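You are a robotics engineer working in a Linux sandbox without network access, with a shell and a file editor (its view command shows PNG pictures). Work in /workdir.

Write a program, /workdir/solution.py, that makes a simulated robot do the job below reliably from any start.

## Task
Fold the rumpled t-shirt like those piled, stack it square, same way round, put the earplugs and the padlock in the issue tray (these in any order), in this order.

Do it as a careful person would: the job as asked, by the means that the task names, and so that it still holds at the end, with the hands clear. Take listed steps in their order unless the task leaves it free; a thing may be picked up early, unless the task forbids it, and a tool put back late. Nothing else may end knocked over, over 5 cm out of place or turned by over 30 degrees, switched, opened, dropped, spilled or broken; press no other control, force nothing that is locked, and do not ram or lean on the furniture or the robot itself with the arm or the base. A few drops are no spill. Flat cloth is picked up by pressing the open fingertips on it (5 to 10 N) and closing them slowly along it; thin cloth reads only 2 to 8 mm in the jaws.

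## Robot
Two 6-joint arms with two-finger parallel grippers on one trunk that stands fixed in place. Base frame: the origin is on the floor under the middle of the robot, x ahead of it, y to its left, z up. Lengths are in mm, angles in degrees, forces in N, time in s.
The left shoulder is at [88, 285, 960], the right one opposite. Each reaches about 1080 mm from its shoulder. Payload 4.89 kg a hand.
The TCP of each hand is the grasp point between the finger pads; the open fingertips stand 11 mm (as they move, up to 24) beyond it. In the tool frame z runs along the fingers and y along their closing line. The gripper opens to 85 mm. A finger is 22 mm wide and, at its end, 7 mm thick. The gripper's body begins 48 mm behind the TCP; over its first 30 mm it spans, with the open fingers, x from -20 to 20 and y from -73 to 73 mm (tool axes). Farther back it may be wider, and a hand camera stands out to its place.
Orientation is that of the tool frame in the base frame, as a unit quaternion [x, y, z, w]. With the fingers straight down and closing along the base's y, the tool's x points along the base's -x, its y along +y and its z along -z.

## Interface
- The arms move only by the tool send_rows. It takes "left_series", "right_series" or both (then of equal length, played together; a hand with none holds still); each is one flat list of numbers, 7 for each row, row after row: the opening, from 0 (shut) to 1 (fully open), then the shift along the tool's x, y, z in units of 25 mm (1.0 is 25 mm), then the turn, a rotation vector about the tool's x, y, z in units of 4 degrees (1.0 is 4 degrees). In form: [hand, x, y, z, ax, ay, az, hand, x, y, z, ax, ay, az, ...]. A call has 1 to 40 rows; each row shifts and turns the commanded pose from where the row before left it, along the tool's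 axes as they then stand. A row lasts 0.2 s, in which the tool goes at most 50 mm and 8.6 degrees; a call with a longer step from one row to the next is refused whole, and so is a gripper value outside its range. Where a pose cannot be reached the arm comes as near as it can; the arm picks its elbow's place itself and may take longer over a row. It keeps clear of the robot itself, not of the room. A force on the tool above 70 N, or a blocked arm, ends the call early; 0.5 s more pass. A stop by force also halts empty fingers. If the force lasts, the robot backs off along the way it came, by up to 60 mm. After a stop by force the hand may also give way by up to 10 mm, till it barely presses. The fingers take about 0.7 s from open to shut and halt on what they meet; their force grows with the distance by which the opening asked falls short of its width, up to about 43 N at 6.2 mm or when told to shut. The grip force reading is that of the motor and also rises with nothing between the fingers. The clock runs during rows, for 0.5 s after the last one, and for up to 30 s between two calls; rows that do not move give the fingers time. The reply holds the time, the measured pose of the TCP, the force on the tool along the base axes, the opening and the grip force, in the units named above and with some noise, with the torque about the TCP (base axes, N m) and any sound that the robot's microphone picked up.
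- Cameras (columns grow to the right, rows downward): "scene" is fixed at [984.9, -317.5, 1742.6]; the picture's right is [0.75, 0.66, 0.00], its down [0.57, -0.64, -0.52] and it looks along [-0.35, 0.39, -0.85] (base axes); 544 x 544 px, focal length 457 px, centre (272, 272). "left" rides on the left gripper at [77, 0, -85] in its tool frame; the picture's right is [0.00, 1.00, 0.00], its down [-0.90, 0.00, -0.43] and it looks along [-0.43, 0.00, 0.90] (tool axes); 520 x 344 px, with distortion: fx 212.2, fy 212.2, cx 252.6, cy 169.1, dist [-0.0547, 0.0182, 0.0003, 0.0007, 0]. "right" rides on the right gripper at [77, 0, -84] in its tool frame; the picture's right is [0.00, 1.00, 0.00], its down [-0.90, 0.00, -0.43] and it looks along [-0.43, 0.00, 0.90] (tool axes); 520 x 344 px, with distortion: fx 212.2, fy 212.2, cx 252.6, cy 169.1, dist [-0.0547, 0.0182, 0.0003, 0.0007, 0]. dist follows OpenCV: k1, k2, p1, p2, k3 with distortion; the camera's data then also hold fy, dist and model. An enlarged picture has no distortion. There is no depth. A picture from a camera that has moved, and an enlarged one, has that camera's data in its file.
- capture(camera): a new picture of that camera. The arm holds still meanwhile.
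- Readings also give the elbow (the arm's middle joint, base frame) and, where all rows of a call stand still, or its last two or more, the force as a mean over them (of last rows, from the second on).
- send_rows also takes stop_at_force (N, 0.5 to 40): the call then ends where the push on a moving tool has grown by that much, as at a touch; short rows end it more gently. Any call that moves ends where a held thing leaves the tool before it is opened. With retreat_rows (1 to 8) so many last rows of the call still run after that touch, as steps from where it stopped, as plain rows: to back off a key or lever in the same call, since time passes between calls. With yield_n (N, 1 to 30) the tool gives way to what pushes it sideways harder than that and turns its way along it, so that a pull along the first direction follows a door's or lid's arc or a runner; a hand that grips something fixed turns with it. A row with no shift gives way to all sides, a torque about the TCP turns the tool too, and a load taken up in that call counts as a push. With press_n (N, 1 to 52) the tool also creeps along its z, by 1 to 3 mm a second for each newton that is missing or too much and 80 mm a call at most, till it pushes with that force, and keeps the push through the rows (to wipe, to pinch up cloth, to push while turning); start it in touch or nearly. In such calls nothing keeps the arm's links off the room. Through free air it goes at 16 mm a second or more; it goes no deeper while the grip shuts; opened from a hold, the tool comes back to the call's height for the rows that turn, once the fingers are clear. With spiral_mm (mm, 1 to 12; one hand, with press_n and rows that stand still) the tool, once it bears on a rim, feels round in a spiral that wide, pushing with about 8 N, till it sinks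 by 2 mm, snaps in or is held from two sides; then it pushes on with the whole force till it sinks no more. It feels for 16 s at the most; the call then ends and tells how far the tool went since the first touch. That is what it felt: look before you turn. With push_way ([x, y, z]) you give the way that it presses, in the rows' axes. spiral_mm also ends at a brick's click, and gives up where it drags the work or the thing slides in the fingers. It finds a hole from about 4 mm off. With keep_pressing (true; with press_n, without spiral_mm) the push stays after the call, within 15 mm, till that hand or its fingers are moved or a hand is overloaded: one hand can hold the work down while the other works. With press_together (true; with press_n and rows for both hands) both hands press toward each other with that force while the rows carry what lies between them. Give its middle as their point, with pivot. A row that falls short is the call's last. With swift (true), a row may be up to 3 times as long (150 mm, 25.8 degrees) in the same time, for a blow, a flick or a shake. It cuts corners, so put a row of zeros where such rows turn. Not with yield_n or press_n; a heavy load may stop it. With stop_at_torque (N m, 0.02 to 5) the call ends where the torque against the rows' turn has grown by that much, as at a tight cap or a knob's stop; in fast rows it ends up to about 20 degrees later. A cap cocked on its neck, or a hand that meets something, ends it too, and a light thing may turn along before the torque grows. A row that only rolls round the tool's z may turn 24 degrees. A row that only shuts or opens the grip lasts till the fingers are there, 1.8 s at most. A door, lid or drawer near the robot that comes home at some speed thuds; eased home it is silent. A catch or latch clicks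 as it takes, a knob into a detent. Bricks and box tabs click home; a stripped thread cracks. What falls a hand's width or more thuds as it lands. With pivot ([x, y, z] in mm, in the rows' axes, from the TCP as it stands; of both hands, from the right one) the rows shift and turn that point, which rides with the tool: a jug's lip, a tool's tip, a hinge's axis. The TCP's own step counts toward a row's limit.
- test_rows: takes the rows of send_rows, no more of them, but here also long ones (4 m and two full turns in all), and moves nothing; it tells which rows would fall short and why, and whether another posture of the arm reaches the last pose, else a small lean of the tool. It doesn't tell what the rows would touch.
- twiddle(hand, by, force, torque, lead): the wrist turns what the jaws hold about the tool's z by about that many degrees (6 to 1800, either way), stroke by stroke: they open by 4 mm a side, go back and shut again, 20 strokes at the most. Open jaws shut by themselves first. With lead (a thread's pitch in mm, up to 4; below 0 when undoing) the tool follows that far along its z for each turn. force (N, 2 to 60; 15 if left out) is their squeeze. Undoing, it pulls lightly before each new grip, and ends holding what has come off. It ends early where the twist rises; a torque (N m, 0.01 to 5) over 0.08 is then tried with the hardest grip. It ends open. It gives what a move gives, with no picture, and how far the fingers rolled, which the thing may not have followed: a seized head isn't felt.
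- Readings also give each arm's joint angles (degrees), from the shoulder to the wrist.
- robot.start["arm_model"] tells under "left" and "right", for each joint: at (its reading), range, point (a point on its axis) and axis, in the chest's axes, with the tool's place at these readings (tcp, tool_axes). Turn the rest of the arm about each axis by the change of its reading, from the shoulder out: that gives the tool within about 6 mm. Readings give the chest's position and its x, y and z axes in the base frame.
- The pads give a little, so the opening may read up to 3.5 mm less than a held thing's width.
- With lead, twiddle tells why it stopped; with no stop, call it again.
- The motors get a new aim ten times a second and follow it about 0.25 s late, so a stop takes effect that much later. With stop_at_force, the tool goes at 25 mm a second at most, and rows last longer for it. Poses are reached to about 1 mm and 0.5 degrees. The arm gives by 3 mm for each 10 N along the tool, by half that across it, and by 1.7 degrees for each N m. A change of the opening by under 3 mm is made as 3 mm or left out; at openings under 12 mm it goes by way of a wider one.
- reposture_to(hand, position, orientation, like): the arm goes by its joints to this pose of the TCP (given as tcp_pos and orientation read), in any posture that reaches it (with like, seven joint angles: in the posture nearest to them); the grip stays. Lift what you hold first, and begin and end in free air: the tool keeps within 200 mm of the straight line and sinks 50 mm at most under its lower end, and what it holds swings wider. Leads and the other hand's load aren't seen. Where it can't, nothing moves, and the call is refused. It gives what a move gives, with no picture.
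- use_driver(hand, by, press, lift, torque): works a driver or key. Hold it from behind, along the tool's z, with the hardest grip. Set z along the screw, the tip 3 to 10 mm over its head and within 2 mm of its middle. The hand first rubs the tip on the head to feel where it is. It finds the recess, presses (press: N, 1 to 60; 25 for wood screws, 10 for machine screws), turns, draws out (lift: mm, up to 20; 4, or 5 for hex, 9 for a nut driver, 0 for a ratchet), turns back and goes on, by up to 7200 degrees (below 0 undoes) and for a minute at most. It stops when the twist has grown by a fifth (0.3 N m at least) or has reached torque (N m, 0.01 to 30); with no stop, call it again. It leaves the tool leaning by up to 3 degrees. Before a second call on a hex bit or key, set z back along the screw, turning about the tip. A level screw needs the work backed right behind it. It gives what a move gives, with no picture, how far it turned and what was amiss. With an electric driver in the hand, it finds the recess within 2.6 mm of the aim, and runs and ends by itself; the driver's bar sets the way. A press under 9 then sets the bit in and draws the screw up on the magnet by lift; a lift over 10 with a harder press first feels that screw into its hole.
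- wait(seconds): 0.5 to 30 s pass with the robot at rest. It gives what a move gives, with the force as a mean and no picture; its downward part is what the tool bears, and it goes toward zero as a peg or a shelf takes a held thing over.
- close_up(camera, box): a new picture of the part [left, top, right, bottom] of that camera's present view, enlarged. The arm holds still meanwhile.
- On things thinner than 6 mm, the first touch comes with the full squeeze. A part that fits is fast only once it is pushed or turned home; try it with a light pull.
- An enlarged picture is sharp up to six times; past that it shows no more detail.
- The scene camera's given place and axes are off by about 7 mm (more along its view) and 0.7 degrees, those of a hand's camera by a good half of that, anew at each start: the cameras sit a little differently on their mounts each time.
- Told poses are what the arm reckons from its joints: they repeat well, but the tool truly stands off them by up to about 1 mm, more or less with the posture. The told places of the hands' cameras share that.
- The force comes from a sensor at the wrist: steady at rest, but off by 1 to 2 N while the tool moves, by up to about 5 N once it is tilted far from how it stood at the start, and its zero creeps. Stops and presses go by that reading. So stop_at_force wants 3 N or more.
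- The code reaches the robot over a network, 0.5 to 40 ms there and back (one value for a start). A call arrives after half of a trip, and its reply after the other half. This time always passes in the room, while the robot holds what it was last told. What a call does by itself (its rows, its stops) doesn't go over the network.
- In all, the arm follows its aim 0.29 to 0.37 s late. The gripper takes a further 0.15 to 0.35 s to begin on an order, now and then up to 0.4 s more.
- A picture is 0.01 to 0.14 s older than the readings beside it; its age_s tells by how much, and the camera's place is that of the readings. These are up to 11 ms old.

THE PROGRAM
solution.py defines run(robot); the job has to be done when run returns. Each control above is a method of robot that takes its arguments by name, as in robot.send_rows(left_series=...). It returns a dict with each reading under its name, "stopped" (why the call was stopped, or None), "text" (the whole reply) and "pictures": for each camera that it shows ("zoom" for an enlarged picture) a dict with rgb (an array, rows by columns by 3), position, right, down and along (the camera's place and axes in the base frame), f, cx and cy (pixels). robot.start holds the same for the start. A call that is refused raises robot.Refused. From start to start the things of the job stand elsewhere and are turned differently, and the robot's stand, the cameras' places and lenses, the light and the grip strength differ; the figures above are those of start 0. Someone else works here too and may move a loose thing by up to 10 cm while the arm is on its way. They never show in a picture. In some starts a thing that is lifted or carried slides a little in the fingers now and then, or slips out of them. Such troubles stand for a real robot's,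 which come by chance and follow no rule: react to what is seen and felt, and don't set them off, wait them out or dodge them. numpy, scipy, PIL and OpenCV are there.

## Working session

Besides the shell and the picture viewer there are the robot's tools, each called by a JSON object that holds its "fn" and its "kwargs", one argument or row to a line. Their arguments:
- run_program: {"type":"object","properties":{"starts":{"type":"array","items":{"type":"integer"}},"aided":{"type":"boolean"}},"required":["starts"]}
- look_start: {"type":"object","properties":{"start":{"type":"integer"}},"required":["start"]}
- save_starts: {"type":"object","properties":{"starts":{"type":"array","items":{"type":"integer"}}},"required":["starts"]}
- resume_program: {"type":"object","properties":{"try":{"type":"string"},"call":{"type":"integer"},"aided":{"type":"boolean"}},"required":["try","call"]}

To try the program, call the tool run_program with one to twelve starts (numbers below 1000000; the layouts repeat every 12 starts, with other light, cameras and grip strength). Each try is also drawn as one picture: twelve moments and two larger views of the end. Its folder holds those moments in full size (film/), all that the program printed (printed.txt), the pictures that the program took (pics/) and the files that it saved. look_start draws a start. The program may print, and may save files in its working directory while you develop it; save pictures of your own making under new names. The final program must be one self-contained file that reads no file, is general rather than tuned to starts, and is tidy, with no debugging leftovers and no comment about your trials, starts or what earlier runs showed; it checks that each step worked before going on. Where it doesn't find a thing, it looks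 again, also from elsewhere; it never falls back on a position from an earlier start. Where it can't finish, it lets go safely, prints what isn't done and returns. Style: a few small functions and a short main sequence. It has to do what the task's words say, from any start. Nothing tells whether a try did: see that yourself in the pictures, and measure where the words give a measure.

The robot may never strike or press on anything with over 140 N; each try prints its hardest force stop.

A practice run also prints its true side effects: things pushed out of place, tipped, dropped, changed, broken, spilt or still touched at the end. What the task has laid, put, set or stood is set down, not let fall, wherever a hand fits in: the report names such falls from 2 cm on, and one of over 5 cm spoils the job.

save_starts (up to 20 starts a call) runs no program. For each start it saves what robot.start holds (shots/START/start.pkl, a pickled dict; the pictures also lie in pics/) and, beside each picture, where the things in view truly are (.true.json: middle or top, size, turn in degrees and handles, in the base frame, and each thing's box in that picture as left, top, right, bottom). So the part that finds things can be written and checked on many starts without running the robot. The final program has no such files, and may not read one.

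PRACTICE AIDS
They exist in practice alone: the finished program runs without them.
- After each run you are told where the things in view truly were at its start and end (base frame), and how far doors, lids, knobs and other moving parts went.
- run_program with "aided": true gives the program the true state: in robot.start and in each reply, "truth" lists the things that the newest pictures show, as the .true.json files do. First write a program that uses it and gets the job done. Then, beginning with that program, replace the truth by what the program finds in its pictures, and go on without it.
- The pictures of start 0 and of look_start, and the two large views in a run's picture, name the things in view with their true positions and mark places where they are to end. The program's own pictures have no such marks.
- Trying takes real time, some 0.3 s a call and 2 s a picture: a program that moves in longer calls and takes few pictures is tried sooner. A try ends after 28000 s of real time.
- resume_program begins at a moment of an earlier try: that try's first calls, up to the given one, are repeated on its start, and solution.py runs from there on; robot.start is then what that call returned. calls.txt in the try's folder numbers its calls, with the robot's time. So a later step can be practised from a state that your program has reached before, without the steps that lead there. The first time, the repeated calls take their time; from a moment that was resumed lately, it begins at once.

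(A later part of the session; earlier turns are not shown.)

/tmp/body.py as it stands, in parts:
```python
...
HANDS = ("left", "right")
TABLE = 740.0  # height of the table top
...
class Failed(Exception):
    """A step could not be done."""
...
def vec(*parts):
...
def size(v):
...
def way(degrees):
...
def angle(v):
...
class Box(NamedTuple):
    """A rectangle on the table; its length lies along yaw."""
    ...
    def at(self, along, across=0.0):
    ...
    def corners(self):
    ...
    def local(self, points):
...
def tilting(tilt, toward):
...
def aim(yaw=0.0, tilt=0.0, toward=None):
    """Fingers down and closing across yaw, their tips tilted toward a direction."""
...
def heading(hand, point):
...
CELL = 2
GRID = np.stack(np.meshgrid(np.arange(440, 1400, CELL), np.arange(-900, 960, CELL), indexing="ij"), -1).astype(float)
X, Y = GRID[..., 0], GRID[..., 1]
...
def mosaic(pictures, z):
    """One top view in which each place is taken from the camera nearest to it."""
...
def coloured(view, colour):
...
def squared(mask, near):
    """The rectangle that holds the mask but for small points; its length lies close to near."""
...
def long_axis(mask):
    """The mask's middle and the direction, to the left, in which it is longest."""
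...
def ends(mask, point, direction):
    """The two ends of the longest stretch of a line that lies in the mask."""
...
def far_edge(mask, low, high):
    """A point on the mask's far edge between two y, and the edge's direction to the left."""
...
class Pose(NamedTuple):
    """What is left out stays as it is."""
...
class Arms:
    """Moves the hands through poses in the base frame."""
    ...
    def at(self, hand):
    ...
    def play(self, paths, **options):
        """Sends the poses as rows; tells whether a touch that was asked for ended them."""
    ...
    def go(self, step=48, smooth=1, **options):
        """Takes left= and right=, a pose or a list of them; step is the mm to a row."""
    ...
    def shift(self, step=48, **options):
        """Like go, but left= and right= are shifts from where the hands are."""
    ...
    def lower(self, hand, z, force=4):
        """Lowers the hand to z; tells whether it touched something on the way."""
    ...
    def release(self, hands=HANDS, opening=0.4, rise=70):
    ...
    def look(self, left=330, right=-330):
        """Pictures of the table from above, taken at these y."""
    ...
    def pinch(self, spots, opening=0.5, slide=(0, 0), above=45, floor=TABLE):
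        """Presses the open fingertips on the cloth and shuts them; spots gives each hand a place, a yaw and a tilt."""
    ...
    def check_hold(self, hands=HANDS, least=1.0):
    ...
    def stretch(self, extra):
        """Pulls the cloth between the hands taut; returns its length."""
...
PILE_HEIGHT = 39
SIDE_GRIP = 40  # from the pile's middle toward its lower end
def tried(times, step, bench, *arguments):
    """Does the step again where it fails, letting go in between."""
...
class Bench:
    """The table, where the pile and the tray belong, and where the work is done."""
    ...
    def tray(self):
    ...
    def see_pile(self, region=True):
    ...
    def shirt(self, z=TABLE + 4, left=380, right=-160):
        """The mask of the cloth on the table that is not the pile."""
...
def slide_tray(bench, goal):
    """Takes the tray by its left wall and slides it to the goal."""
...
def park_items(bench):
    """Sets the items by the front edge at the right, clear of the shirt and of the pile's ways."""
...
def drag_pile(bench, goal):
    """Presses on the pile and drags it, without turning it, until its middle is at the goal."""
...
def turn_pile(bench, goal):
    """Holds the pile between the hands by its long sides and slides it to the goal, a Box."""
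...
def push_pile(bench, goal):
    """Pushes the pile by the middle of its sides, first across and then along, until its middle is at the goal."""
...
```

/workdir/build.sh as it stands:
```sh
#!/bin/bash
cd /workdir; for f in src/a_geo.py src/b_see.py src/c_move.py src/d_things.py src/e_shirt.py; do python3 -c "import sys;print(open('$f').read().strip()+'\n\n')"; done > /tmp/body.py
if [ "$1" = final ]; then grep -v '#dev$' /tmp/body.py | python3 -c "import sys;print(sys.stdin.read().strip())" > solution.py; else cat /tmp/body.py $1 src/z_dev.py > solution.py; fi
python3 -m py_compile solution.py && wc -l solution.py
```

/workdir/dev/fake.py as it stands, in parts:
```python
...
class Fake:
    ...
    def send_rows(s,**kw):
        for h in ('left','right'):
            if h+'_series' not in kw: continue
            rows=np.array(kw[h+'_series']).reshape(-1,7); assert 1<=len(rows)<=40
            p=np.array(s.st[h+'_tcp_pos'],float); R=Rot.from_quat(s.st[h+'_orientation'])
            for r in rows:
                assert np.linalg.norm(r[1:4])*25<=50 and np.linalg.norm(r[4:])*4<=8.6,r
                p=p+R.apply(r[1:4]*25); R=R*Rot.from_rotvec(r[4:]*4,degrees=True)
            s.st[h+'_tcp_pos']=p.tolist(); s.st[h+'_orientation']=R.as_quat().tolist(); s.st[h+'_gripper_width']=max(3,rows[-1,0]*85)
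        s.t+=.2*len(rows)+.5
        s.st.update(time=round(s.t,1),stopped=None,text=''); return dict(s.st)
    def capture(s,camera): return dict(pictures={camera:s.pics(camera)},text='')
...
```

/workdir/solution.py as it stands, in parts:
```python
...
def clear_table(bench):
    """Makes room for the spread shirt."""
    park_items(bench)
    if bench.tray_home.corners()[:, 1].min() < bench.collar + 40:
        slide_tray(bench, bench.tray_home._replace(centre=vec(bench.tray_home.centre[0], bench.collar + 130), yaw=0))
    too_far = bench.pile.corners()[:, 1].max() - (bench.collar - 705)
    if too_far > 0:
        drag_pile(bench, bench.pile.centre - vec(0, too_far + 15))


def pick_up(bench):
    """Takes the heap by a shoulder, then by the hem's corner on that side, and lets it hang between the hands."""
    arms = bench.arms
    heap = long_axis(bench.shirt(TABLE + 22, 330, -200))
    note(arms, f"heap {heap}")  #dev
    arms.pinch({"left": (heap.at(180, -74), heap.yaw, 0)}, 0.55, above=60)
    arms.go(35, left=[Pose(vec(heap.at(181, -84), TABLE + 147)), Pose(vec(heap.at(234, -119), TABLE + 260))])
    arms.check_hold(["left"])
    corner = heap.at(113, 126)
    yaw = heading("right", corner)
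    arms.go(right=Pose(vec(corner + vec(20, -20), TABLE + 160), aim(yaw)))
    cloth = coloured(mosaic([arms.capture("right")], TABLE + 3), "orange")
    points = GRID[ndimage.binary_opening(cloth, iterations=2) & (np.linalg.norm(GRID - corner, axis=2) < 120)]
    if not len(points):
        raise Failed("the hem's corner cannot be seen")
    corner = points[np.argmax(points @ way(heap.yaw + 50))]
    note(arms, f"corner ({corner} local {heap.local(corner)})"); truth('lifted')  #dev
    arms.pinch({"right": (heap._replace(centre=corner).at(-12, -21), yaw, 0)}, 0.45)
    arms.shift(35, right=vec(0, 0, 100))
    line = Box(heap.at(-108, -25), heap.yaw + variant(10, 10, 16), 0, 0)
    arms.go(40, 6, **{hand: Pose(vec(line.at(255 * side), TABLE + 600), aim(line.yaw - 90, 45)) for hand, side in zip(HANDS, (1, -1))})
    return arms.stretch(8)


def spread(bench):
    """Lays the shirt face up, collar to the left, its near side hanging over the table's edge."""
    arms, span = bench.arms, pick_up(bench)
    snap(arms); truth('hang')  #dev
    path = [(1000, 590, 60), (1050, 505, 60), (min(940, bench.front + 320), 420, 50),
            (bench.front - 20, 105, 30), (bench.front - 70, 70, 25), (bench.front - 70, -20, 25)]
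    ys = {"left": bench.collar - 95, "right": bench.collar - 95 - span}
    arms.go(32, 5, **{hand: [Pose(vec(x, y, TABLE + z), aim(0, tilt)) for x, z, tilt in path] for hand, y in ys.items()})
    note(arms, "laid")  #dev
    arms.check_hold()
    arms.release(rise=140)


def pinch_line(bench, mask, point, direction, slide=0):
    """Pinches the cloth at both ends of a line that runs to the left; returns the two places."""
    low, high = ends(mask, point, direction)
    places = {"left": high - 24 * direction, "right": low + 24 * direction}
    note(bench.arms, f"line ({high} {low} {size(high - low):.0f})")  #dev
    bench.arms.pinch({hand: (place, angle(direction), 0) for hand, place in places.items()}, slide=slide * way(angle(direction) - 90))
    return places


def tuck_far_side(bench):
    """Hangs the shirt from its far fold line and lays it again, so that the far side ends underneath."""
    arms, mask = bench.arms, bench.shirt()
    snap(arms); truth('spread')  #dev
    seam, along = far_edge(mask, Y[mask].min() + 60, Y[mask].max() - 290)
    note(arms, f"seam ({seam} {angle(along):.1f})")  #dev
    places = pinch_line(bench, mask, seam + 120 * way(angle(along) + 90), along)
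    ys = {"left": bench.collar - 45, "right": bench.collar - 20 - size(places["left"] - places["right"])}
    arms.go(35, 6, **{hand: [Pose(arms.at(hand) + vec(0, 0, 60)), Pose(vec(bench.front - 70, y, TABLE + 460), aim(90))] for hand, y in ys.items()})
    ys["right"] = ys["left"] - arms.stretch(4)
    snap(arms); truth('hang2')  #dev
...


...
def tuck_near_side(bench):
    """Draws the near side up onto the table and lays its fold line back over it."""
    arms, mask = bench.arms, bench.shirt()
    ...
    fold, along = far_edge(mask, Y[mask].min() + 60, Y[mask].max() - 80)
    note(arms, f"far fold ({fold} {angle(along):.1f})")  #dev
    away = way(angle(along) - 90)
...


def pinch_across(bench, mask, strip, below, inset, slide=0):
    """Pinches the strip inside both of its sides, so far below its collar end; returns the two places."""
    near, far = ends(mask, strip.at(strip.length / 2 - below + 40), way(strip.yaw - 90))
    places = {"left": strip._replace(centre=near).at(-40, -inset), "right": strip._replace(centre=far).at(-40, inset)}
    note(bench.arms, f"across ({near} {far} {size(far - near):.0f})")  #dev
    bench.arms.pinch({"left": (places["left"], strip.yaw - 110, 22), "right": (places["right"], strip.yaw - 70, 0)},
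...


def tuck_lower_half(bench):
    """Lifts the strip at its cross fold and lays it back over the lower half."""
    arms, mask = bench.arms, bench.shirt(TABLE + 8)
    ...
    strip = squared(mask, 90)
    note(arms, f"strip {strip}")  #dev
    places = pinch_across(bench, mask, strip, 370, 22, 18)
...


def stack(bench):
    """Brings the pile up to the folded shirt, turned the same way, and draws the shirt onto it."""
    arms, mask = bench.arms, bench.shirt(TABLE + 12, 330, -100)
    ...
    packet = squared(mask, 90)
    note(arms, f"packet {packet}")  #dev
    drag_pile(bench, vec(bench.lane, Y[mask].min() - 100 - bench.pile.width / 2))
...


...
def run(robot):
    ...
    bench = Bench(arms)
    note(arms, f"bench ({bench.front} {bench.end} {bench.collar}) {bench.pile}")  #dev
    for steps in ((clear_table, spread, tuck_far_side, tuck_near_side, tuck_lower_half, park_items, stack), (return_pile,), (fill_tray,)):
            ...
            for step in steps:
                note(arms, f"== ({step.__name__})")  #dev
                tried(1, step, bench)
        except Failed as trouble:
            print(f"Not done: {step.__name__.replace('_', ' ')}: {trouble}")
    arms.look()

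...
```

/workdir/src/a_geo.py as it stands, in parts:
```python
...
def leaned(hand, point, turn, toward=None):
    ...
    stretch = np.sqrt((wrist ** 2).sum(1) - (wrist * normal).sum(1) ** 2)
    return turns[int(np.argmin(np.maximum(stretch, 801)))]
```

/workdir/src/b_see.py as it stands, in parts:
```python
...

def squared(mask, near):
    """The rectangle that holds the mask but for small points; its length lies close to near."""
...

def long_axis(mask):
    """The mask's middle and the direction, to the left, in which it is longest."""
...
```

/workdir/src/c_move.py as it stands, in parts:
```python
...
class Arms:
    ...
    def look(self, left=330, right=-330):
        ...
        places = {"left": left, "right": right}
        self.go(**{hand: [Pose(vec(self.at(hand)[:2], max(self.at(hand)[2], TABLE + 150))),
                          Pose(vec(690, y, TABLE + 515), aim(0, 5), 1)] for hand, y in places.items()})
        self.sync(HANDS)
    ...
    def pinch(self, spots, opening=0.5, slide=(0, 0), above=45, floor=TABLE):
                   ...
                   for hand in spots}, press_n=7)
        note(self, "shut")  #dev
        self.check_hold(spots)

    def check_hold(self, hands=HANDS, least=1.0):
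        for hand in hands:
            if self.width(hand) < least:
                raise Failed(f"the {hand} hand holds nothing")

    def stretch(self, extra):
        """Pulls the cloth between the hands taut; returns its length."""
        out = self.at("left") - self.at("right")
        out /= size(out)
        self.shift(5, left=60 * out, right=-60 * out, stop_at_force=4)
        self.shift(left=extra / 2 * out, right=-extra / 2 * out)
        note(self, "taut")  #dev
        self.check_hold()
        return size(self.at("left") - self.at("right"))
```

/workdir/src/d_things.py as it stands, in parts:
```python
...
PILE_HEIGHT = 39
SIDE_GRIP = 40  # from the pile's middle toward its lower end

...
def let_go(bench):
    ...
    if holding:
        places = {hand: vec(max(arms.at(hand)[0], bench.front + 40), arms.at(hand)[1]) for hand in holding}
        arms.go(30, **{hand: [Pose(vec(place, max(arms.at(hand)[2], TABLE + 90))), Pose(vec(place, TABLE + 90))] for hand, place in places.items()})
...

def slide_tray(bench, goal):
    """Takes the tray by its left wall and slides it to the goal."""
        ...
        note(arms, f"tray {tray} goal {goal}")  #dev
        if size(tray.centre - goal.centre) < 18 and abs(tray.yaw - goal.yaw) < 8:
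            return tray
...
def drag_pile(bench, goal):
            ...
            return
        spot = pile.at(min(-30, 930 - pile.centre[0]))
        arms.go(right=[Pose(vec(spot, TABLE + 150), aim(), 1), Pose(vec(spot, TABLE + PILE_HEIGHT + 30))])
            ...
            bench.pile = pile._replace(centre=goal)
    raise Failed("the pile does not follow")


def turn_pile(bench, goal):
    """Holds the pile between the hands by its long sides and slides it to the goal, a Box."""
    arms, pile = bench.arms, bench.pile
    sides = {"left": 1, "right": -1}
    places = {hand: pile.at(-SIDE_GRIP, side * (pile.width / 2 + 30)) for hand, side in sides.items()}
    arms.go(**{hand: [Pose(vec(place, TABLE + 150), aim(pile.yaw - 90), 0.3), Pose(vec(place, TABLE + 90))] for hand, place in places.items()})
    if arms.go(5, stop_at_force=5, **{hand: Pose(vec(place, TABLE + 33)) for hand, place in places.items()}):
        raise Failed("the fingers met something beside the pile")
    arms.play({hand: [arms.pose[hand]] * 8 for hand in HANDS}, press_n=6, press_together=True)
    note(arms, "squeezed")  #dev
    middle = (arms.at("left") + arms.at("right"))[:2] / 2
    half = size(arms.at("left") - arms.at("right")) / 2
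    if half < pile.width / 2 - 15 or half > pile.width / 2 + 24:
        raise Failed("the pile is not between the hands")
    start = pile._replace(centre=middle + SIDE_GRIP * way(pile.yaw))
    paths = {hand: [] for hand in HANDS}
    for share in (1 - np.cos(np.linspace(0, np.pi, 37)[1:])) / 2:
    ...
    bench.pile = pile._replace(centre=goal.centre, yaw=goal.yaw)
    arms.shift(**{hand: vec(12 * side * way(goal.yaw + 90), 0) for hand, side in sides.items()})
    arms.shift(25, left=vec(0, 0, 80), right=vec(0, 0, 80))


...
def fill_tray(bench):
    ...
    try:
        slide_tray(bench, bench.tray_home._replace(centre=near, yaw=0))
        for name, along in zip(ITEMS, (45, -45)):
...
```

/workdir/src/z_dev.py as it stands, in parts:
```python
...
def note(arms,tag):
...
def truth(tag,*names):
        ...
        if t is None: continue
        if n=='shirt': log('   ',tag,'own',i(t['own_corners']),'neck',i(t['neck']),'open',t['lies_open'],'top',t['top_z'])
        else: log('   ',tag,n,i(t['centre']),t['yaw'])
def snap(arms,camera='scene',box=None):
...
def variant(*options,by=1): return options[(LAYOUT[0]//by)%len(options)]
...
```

```bash
cd /workdir; python3 - <<'E'
import re
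def sub(path, old, new, count=1):
    s=open(path).read(); assert old in s, (path, old); open(path,'w').write(s.replace(old,new,count))
A,B,C,D,E_,Z=[f'src/{n}.py' for n in ('a_geo','b_see','c_move','d_things','e_shirt','z_dev')]
sub(A,'np.maximum(stretch, 801)','np.maximum(stretch, 795)')
# seeing
s=open(B).read()
a=s.index('def squared('); b=s.index('def long_axis')
s=s[:a]+'''def strip_of(mask):
    """The rectangle of folded cloth that lies lengthwise to the left, judged by its long sides."""
    columns = np.flatnonzero(mask.any(0) & (Y[0] > Y[mask].min() + 40) & (Y[0] < Y[mask].max() - 70))
    near, far = np.array([X[mask[:, j], j][[0, -1]] for j in columns]).T
    slope, middle = np.polyfit(Y[0, columns], (near + far) / 2, 1)
    frame = Box(vec(middle, 0), angle((slope, 1)), 0, 0)
    low, high = np.percentile(frame.local(GRID[mask])[:, 0], (0.3, 99.7))
    return Box(frame.at((low + high) / 2), frame.yaw, high - low + 2 * CELL, np.median(far - near) + CELL)


'''+s[b:]
open(B,'w').write(s)
# moving
sub(C,'''        self.go(**{hand: [Pose(vec(self.at(hand)[:2], max(self.at(hand)[2], TABLE + 150))),
                          Pose(vec(690, y, TABLE + 515), aim(0, 5), 1)] for hand, y in places.items()})''',
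'''        clear = {hand: np.maximum(self.at(hand), (0, least, TABLE + 150)) for hand, least in zip(HANDS, (-150, -900))}
        self.go(**{hand: [Pose(clear[hand]), Pose(vec(690, y, TABLE + 515), aim(0, 5), 1)] for hand, y in places.items()})''')
sub(C,'''        note(self, "shut")  #dev
        self.check_hold(spots)
''','''        note(self, "shut")  #dev
        for _ in range(3):  # fingers that halted early on the cloth shut fully the next time
            slack = [hand for hand in spots if self.reply[hand + "_gripper_force"] < 13]
            if slack:
                self.play({hand: [self.pose[hand]._replace(opening=wide) for wide in (0.12, 0)] for hand in slack})
                note(self, "again")  #dev
        self.check_hold(spots)

    def drag(self, places, shift, top, force):
        """Presses the open fingertips on what lies at that height and draws it along."""
        self.go(**{hand: [Pose(vec(place, top + 120), aim(), 1), Pose(vec(place, top + 35))] for hand, place in places.items()})
        if not all(self.lower(hand, top - 5) for hand in places):
            raise Failed("there is nothing under the fingers")
        count = int(size(shift) / 16) + 1
        self.play({hand: [self.pose[hand]._replace(point=self.at(hand) + vec(shift, 0) * max(i, 0) / count) for i in range(-2, count + 1)]
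                   for hand in places}, press_n=force)
        note(self, "dragged")  #dev
''')
s=open(C).read()
a=s.index('    def stretch(')
s=s[:a]+'''    def stretch(self):
        """Pulls the cloth between the hands taut; returns its length."""
        out = self.at("left") - self.at("right")
        out /= size(out)
        self.shift(4, left=44 * out, right=-44 * out, stop_at_force=4)
        note(self, "taut")  #dev
        self.check_hold()
        return size(self.at("left") - self.at("right"))
'''
open(C,'w').write(s)
# things
sub(D,'SIDE_GRIP = 40','SIDE_GRIP = 28')
sub(D,'bench.front + 40), arms.at(hand)[1]) for hand in holding}','bench.front + 200), arms.at(hand)[1]) for hand in holding}')
s=open(D).read()
a=s.index('        spot = pile.at(min(-30'); b=s.index('    raise Failed("the pile does not follow")')
s=s[:a]+'''        arms.drag({"right": pile.at(min(-30, 930 - pile.centre[0]))}, shift, TABLE + PILE_HEIGHT, 10)
        bench.pile = pile._replace(centre=goal)
'''+s[b:]
a=s.index('def turn_pile'); b=s.index('    note(arms, "squeezed")')
s=s[:a]+'''def turn_pile(bench, goal):
    """Holds the pile between the hands by its long sides and slides it to the goal, a Box."""
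    arms, pile = bench.arms, bench.pile
    sides = {"left": 1, "right": -1}

    def beside(box, hand, gap, z, aside=False):
        """The left hand rises and sinks aside, where the right arm is not over it."""
        along = 130 * max(0, way(box.yaw)[1]) * (aside and hand == "left") - SIDE_GRIP
        return Pose(vec(box.at(along, sides[hand] * (bench.pile_home.width / 2 + gap)), TABLE + z), aim(box.yaw - 90), 0.3)

    arms.go(**{hand: [beside(pile, hand, 48, z, True) for z in (150, 90)] for hand in HANDS})
    if arms.go(5, stop_at_force=5, **{hand: beside(pile, hand, 48, 33, True) for hand in HANDS}):
        raise Failed("the fingers met something beside the pile")
    arms.go(20, **{hand: [beside(pile, hand, gap, 33) for gap in (48, 17)] for hand in HANDS})
    arms.play({hand: [arms.pose[hand]] * 8 for hand in HANDS}, press_n=6, press_together=True)
'''+s[b:]
s=s.replace('if half < pile.width / 2 - 15 or half > pile.width / 2 + 24:','if abs(half - bench.pile_home.width / 2 - 5) > 20:')
s=s.replace('''    arms.shift(**{hand: vec(12 * side * way(goal.yaw + 90), 0) for hand, side in sides.items()})
    arms.shift(25, left=vec(0, 0, 80), right=vec(0, 0, 80))
''','''    arms.go(30, **{hand: [beside(goal, hand, 45, 33), beside(goal, hand, 45, 33, True), beside(goal, hand, 45, 130, True)] for hand in HANDS})
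''')
s=s.replace('def slide_tray(bench, goal):','def slide_tray(bench, goal, near=18):').replace('< 18 and abs(tray.yaw - goal.yaw) < 8','< near and abs(tray.yaw - goal.yaw) < near / 2')
s=s.replace('slide_tray(bench, bench.tray_home._replace(centre=near, yaw=0))','slide_tray(bench, bench.tray_home._replace(centre=near, yaw=0), 35)')
open(D,'w').write(s)
sub(Z,"'top',t['top_z'])","'top',t['top_z'],*(['corners',i(t['corners'])] if tag in ('packet','stacked','home','end') else []))")
E
cat > src/e_shirt.py <<'E'
# ---------------------------------------------------------------- the shirt

CLOTH = TABLE + 26  # height of a shut hand whose tips rest on the cloth
SIDES = dict(zip(HANDS, (1, -1)))


def clear_table(bench):
    """Makes room for the spread shirt."""
    park_items(bench)
    if bench.tray_home.corners()[:, 1].min() < bench.collar + 55:
        slide_tray(bench, bench.tray_home._replace(centre=vec(bench.tray_home.centre[0], bench.collar + 150), yaw=0))
    too_far = bench.pile.corners()[:, 1].max() - (bench.collar - 715)
    if too_far > 0:
        drag_pile(bench, bench.pile.centre - vec(0, too_far + 20))


def pick_up(bench):
    """Takes the heap by a shoulder, then by the hem's corner on that side, and lets it hang between the hands."""
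    arms = bench.arms
    heap = long_axis(bench.shirt(TABLE + 22, 330, -200))
    note(arms, f"heap {heap}")  #dev
    out = variant(18, 28, 28, 8)
    arms.pinch({"left": (heap.at(180 + out, -72), heap.yaw, 0)}, 0.55, above=60)
    arms.go(35, left=[Pose(vec(heap.at(181 + out, -84), TABLE + 147)), Pose(vec(heap.at(234 + out, -119), TABLE + 260))])
    arms.check_hold(["left"])
    corner = heap.at(113, 126)
    yaw = heading("right", corner)
    arms.go(right=Pose(vec(corner + vec(20, -20), TABLE + 160), aim(yaw)))
    cloth = coloured(mosaic([arms.capture("right")], TABLE + 3), "orange")
    points = GRID[ndimage.binary_opening(cloth, iterations=2) & (np.linalg.norm(GRID - corner, axis=2) < 120)]
    if not len(points):
        raise Failed("the hem's corner cannot be seen")
    corner = points[np.argmax(points @ way(heap.yaw + 50))]
    note(arms, f"corner ({corner} local {heap.local(corner)})"); truth('lifted')  #dev
    arms.pinch({"right": (heap._replace(centre=corner).at(-12, -21), yaw, 0)}, 0.45)
    arms.shift(35, right=vec(0, 0, 100))
    line = Box(heap.at(-100, -25), heap.yaw + 10, 0, 0)
    arms.go(40, 6, **{hand: Pose(vec(line.at(258 * side), TABLE + 600), aim(line.yaw - 90, 45)) for hand, side in SIDES.items()})
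    return arms.stretch()


def spread(bench):
    """Lays the shirt face up, collar to the left, its near side hanging over the table's edge."""
    arms, span = bench.arms, pick_up(bench)
    snap(arms); truth('hang')  #dev
    path = [(1000, 590, 60, 0), (1045, 505, 60, 0), (min(940, bench.front + 320), 420, 50, 0),
            (bench.front - 20, 105, 30, 0), (bench.front - 65, 70, 25, 0), (bench.front - 65, -15, 25, 15)]
    ys = {"left": bench.collar - 605 + span, "right": bench.collar - 605}
    dip = {"left": variant(0, 0, 0.11, 0.11), "right": 0}
    arms.go(32, 5, **{hand: [Pose(vec(x, y - slack * SIDES[hand], TABLE + z * (1 - dip[hand])), aim(0, tilt)) for x, z, tilt, slack in path]
                      for hand, y in ys.items()})
    note(arms, "laid")  #dev
    arms.check_hold()
    arms.release(rise=140)


def side_seam(mask):
    """A frame on the far side's edge, along it toward the collar."""
    return far_edge(mask, Y[mask].min() + 60, Y[mask].max() - 290)


def unroll_shoulders(bench):
    """Where the shoulders lie rolled under, draws the shirt toward its hem, which rolls them out."""
    mask = bench.shirt()
    snap(bench.arms); truth('laid')  #dev
    seam, along = side_seam(mask)
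    hem, top = ends(mask, seam + 190 * way(angle(along) + 90), along)
    note(bench.arms, f"length ({size(top - hem):.0f} {hem} {top})")  #dev
    if size(top - hem) < 625:
        room = Y[mask].min() - bench.pile.corners()[:, 1].max() - 15
        bench.arms.drag({"left": top - 190 * along, "right": hem + 75 * along}, vec(0, -min(140, room)), TABLE + 5, 5)


def pinch_line(bench, mask, point, direction, slide=0):
    """Pinches the cloth at both ends of a line that runs to the left; returns the two places."""
    low, high = ends(mask, point, direction)
    places = {"left": high - 24 * direction, "right": low + 24 * direction}
    note(bench.arms, f"line ({high} {low} {size(high - low):.0f})")  #dev
    bench.arms.pinch({hand: (place, angle(direction), 0) for hand, place in places.items()}, slide=slide * way(angle(direction) - 90))
    return places


def tuck_far_side(bench):
    """Hangs the shirt from its far fold line and lays it again, so that the far side ends underneath."""
    arms, mask = bench.arms, bench.shirt()
    snap(arms); truth('spread')  #dev
    seam, along = side_seam(mask)
    note(arms, f"seam ({seam} {angle(along):.1f})")  #dev
    places = pinch_line(bench, mask, seam + 126 * way(angle(along) + 90), way(angle(along) + 1.5))
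    ys = {"left": bench.collar - 55, "right": bench.collar - 35 - size(places["left"] - places["right"])}
    arms.go(35, 6, **{hand: [Pose(arms.at(hand) + vec(0, 0, 60)), Pose(vec(bench.front - 70, y, TABLE + 460), aim(90))] for hand, y in ys.items()})
    ys["right"] = ys["left"] - arms.stretch()
    snap(arms); truth('hang2')  #dev
    path = [(-70, 260), (30, 110), (195, 60), (295, 36)]
    arms.go(30, 3, **{hand: [Pose(vec(bench.front + x, y, TABLE + z)) for x, z in path] for hand, y in ys.items()})
    note(arms, "laid2")  #dev
    arms.check_hold()
    arms.release()


def carry(arms, places, direction, path, turns={}):
    """Moves both holds along a path of (mm along the direction, height)."""
    arms.go(25, 3, **{hand: [Pose(vec(places[hand] + mm * direction, CLOTH + height), turns.get(hand)) for mm, height in path] for hand in HANDS})
    note(arms, "carried")  #dev
    arms.check_hold()


def tuck_near_side(bench):
    """Draws the near side up onto the table and lays its fold line back over it."""
    arms, mask = bench.arms, bench.shirt()
    snap(arms); truth('fold1')  #dev
    fold, along = far_edge(mask, Y[mask].min() + 60, Y[mask].max() - 80)
    note(arms, f"far fold ({fold} {angle(along):.1f})")  #dev
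    away = way(angle(along) - 90)
    places = pinch_line(bench, mask, fold - 283 * away, along, 18)
    carry(arms, places, away, [(50, 53), (202, 196)])
    gain = arms.stretch() - size(places["left"] - places["right"])
    places = {hand: place + SIDES[hand] * gain / 2 * along for hand, place in places.items()}
    carry(arms, places, away, variant([(40, 43), (14, 9)], [(30, 43), (-6, 14), (4, 9)], by=2))
    arms.release()


def pinch_across(bench, mask, strip, below, inset, far_hand, slide=0):
    """Pinches the strip inside both of its sides, so far below its collar end; returns the two places."""
    near, far = ends(mask, strip.at(strip.length / 2 - below + 40), way(strip.yaw - 90))
    places = {hand: strip._replace(centre=far).at(-40, inset) if hand == far_hand else strip._replace(centre=near).at(-40, -inset) for hand in HANDS}
    note(bench.arms, f"across ({near} {far} {size(far - near):.0f})")  #dev
    bench.arms.pinch({hand: (places[hand], strip.yaw - 90 - 20 * SIDES[hand], 22 * (hand != far_hand)) for hand in HANDS},
                     slide=slide * way(strip.yaw), above=62)
    return places


def tuck_lower_half(bench):
    """Lifts the strip at its cross fold and lays it back over the lower half."""
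    arms, mask = bench.arms, bench.shirt(TABLE + 8)
    snap(arms); truth('fold2')  #dev
    strip = strip_of(mask)
    note(arms, f"strip {strip}")  #dev
    places = pinch_across(bench, mask, strip, 370, variant(24, 38, by=3), "left", 18)
    carry(arms, places, way(strip.yaw), [(50, 53), (175, 140)])
    carry(arms, places, way(strip.yaw), [(40, 48), (14, 16)])
    arms.release()


def stack(bench):
    """Brings the pile up to the folded shirt, turned the same way, and draws the shirt onto it."""
    arms, mask = bench.arms, bench.shirt(TABLE + 12, 330, -100)
    snap(arms); truth('packet')  #dev
    packet = strip_of(mask)
    note(arms, f"packet {packet}")  #dev
    drag_pile(bench, vec(bench.lane, Y[mask].min() - 100 - bench.pile.width / 2))
    truth('staged', 'pile', 'pile0')  #dev
    turn_pile(bench, packet._replace(centre=packet.at(-packet.length / 2 - 32 - bench.pile.length / 2)))
    pile = bench.see_pile(packet.local(GRID)[..., 0] < -packet.length / 2 - 5)
    truth('turned', 'pile', 'pile0')  #dev
    places = pinch_across(bench, mask, packet, packet.length - 32, 34, "right")
    half = size(places["left"] - places["right"]) / 2 + 2
    start = packet._replace(centre=(places["left"] + places["right"]) / 2)
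    path = [(start, -10, 58), (pile, pile.length / 2 - 60, 72), (pile, 65 - pile.length / 2, 72), (pile, 26 - pile.length / 2, PILE_HEIGHT + 14)]
    turns = {"left": tilting(np.array(20), -90) * aim(pile.yaw - 110, 22), "right": aim(pile.yaw - 70)}
    arms.go(18, 3, **{hand: [Pose(vec(box.at(along, side * half), CLOTH + height), turns[hand]) for box, along, height in path]
                      for hand, side in SIDES.items()})
    note(arms, "slid")  #dev
    arms.check_hold()
    arms.release()
    bench.see_pile()
    bench.pile = pile
    snap(arms, 'right', (90, 0, 430, 344)); truth('stacked', 'shirt', 'pile', 'pile0')  #dev


def return_pile(bench):
    home = bench.pile_home
    if abs(bench.pile.yaw - home.yaw) > 20:
        turn_pile(bench, home._replace(centre=vec(bench.lane, max(home.centre[1], -250))))
    push_pile(bench, home.centre)
    snap(bench.arms, 'right', (90, 0, 430, 344)); truth('home', 'shirt', 'pile', 'pile0')  #dev


def run(robot):
    arms = Arms(robot)
    bench = Bench(arms)
    note(arms, f"bench ({bench.front} {bench.end} {bench.collar}) {bench.pile}")  #dev
    folding = (clear_table, spread, unroll_shoulders, tuck_far_side, tuck_near_side, tuck_lower_half, park_items, stack)
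    for steps in (folding, (return_pile,), (fill_tray,)):
        try:
            for step in steps:
                note(arms, f"== ({step.__name__})")  #dev
                tried(1, step, bench)
        except Failed as trouble:
            print(f"Not done: {step.__name__.replace('_', ' ')}: {trouble}")
            return  #dev
    arms.look()
E
./build.sh; cat dev/dry.py; sed -i 's/s.st.update(time=round(s.t,1),stopped=None/s.st.update(time=round(s.t,1),left_gripper_force=20,right_gripper_force=20,stopped=None/' dev/fake.py; python3 /tmp/d.py 2>&1 | cut -c1-200 | tail -50
```

```text
841 solution.py
import sys,os; sys.path.insert(0,'/workdir/dev'); os.chdir('/tmp')
from fake import Fake
from vis import load
src=open('/workdir/solution.py').read()
def setup(k=7,s=19,idx=('002','003')):
    if os.path.exists('log.txt'): os.remove('log.txt')
    G={}; exec(src,G)
    state={'idx':idx}
    r=Fake(k,lambda c:load(f"/workdir/runs/009_start{s}/pics/{state['idx'][c=='right']}_{'right' if c=='right' else 'left'}.png"))
    return G,r,state
def attempt(f,*a):
    import traceback
    try: return f(*a)
    except Exception as e: print(f.__name__,'->',repr(e) if type(e).__name__=='Failed' else traceback.format_exc())
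    hang own [[758, 264, 743], [861, 79, 755], [821, 199, 741], [827, 369, 741]] neck [894, 227, 742] open 0.26 top 804.0
#76 t=94.1 w=3 laid | l [557, 399, 725] F[0, 0, 0] w3 g20 | r [557, -175, 725] F[0, 0, 0] w3 g20
#81 t=99.0 w=3 pile (centre=([ 979., -362.]), yaw=9.8, length=360.2, width=290.4)
    spread own [[758, 264, 743], [861, 79, 755], [821, 199, 741], [827, 369, 741]] neck [894, 227, 742] open 0.26 top 804.0
#85 t=100.7 w=3 seam ([963. -13.] 94.0)
#85 t=100.7 w=3 line ([798. 380.] [ 853. -180.] 563)
#88 t=108.2 w=3 touch | l [801, 356, 748] F[0, 0, 0] w42.5 g20 | r [850, -156, 748] F[0, 0, 0] w42.5 g20
#89 t=108.9 w=3 shut | l [801, 356, 748] F[0, 0, 0] w3 g20 | r [850, -156, 748] F[0, 0, 0] w3 g20
#91 t=116.5 w=3 taut | l [552, 404, 1200] F[0, 0, 0] w3 g20 | r [552, -179, 1200] F[0, 0, 0] w3 g20
    hang2 own [[758, 264, 743], [861, 79, 755], [821, 199, 741], [827, 369, 741]] neck [894, 227, 742] open 0.26 top 804.0
#93 t=122.2 w=3 laid2 | l [917, 360, 776] F[0, 0, 0] w3 g20 | r [917, -223, 776] F[0, 0, 0] w3 g20
    fold1 own [[758, 264, 743], [861, 79, 755], [821, 199, 741], [827, 369, 741]] neck [894, 227, 742] open 0.26 top 804.0
#99 t=126.9 w=4 far fold ([945.  91.] 90.0)
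#99 t=126.9 w=4 line ([662. 395.] [ 662. -246.] 641)
#102 t=134.2 w=4 touch | l [662, 371, 748] F[0, 0, 0] w42.5 g20 | r [662, -222, 748] F[0, 0, 0] w42.5 g20
#103 t=135.5 w=4 shut | l [680, 371, 748] F[0, 0, 0] w3 g20 | r [680, -222, 748] F[0, 0, 0] w3 g20
#104 t=139.0 w=4 carried | l [864, 371, 962] F[0, 0, 0] w3 g20 | r [864, -222, 962] F[0, 0, 0] w3 g20
#105 t=141.7 w=4 taut | l [864, 415, 962] F[0, 0, 0] w3 g20 | r [864, -266, 962] F[0, 0, 0] w3 g20
#106 t=144.8 w=4 carried | l [676, 415, 775] F[0, 0, 0] w3 g20 | r [676, -266, 775] F[0, 0, 0] w3 g20
    fold2 own [[758, 264, 743], [861, 79, 755], [821, 199, 741], [827, 369, 741]] neck [894, 227, 742] open 0.26 top 804.0
#112 t=149.5 w=4 strip (centre=([807.,  75.]), yaw=89.3, length=(643.7), width=(266.0))
#112 t=149.5 w=4 across ([674.  68.] [941.  65.] 267)
#115 t=158.2 w=4 touch | l [916, 26, 748] F[0, 0, 0] w42.5 g20 | r [697, 28, 748] F[0, 0, 0] w42.5 g20
#116 t=159.5 w=4 shut | l [917, 44, 748] F[0, 0, 0] w3 g20 | r [698, 46, 748] F[0, 0, 0] w3 g20
#117 t=162.6 w=4 carried | l [918, 201, 906] F[0, 0, 0] w3 g20 | r [699, 203, 906] F[0, 0, 0] w3 g20
#118 t=165.3 w=4 carried | l [917, 40, 782] F[0, 0, 0] w3 g20 | r [698, 42, 782] F[0, 0, 0] w3 g20
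    packet own [[758, 264, 743], [861, 79, 755], [821, 199, 741], [827, 369, 741]] neck [894, 227, 742] open 0.26 top 804.0 corners [[944, 380, 748], [797, 382, 749], [842, -127, 754], [895, -108, 762
#124 t=170.0 w=4 packet (centre=([811., 210.]), yaw=92.3, length=(374.1), width=(280.0))
#128 t=181.2 w=4 squeezed | l [924, -207, 773] F[0, 0, 0] w25.5 g20 | r [979, -527, 773] F[0, 0, 0] w25.5 g20
#129 t=188.9 w=4 turned | l [666, -224, 773] F[0, 0, 0] w25.5 g20 | r [991, -210, 773] F[0, 0, 0] w25.5 g20
#133 t=194.9 w=4 pile (centre=([ 994., -371.]), yaw=7.8, length=357.9, width=291.2)
#133 t=194.9 w=4 across ([672.  89.] [962. 101.] 291)
#136 t=203.4 w=4 touch | l [707, 50, 748] F[0, 0, 0] w42.5 g20 | r [930, 59, 748] F[0, 0, 0] w42.5 g20
#137 t=204.1 w=4 shut | l [707, 50, 748] F[0, 0, 0] w3 g20 | r [930, 59, 748] F[0, 0, 0] w3 g20
#139 t=218.1 w=4 slid | l [827, -280, 819] F[0, 0, 0] w3 g20 | r [858, -505, 819] F[0, 0, 0] w3 g20
#144 t=224.4 w=4 pile (centre=([ 994., -371.]), yaw=7.8, length=357.9, width=291.2)
    stacked own [[758, 264, 743], [861, 79, 755], [821, 199, 741], [827, 369, 741]] neck [894, 227, 742] open 0.26 top 804.0 corners [[944, 380, 748], [797, 382, 749], [842, -127, 754], [895, -108, 76
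#148 t=225.3 w=5 pile (centre=([ 994., -371.]), yaw=7.8, length=357.9, width=291.2)
#152 t=234.3 w=5 pushed | l [690, 380, 1255] F[0, 0, 0] w85.0 g20 | r [1013, -508, 762] F[0, 0, 0] w72.25 g20
#156 t=239.3 w=5 pile (centre=([ 994., -371.]), yaw=7.8, length=357.9, width=291.2)
#160 t=248.3 w=5 pushed | l [690, 380, 1255] F[0, 0, 0] w85.0 g20 | r [1013, -508, 762] F[0, 0, 0] w72.25 g20
#164 t=253.3 w=5 pile (centre=([ 994., -371.]), yaw=7.8, length=357.9, width=291.2)
#168 t=262.3 w=5 pushed | l [690, 380, 1255] F[0, 0, 0] w85.0 g20 | r [1013, -508, 762] F[0, 0, 0] w72.25 g20
#172 t=267.3 w=5 pile (centre=([ 994., -371.]), yaw=7.8, length=357.9, width=291.2)
#176 t=276.3 w=5 pushed | l [690, 380, 1255] F[0, 0, 0] w85.0 g20 | r [1013, -508, 762] F[0, 0, 0] w72.25 g20
#180 t=281.3 w=5 pile (centre=([ 994., -371.]), yaw=7.8, length=357.9, width=291.2)
#184 t=290.3 w=5 pushed | l [690, 380, 1255] F[0, 0, 0] w85.0 g20 | r [1013, -508, 762] F[0, 0, 0] w72.25 g20
#188 t=295.3 w=5 pile (centre=([ 994., -371.]), yaw=7.8, length=357.9, width=291.2)
#192 t=304.3 w=6 pushed | l [690, 380, 1255] F[0, 0, 0] w85.0 g20 | r [1013, -508, 762] F[0, 0, 0] w72.25 g20
```

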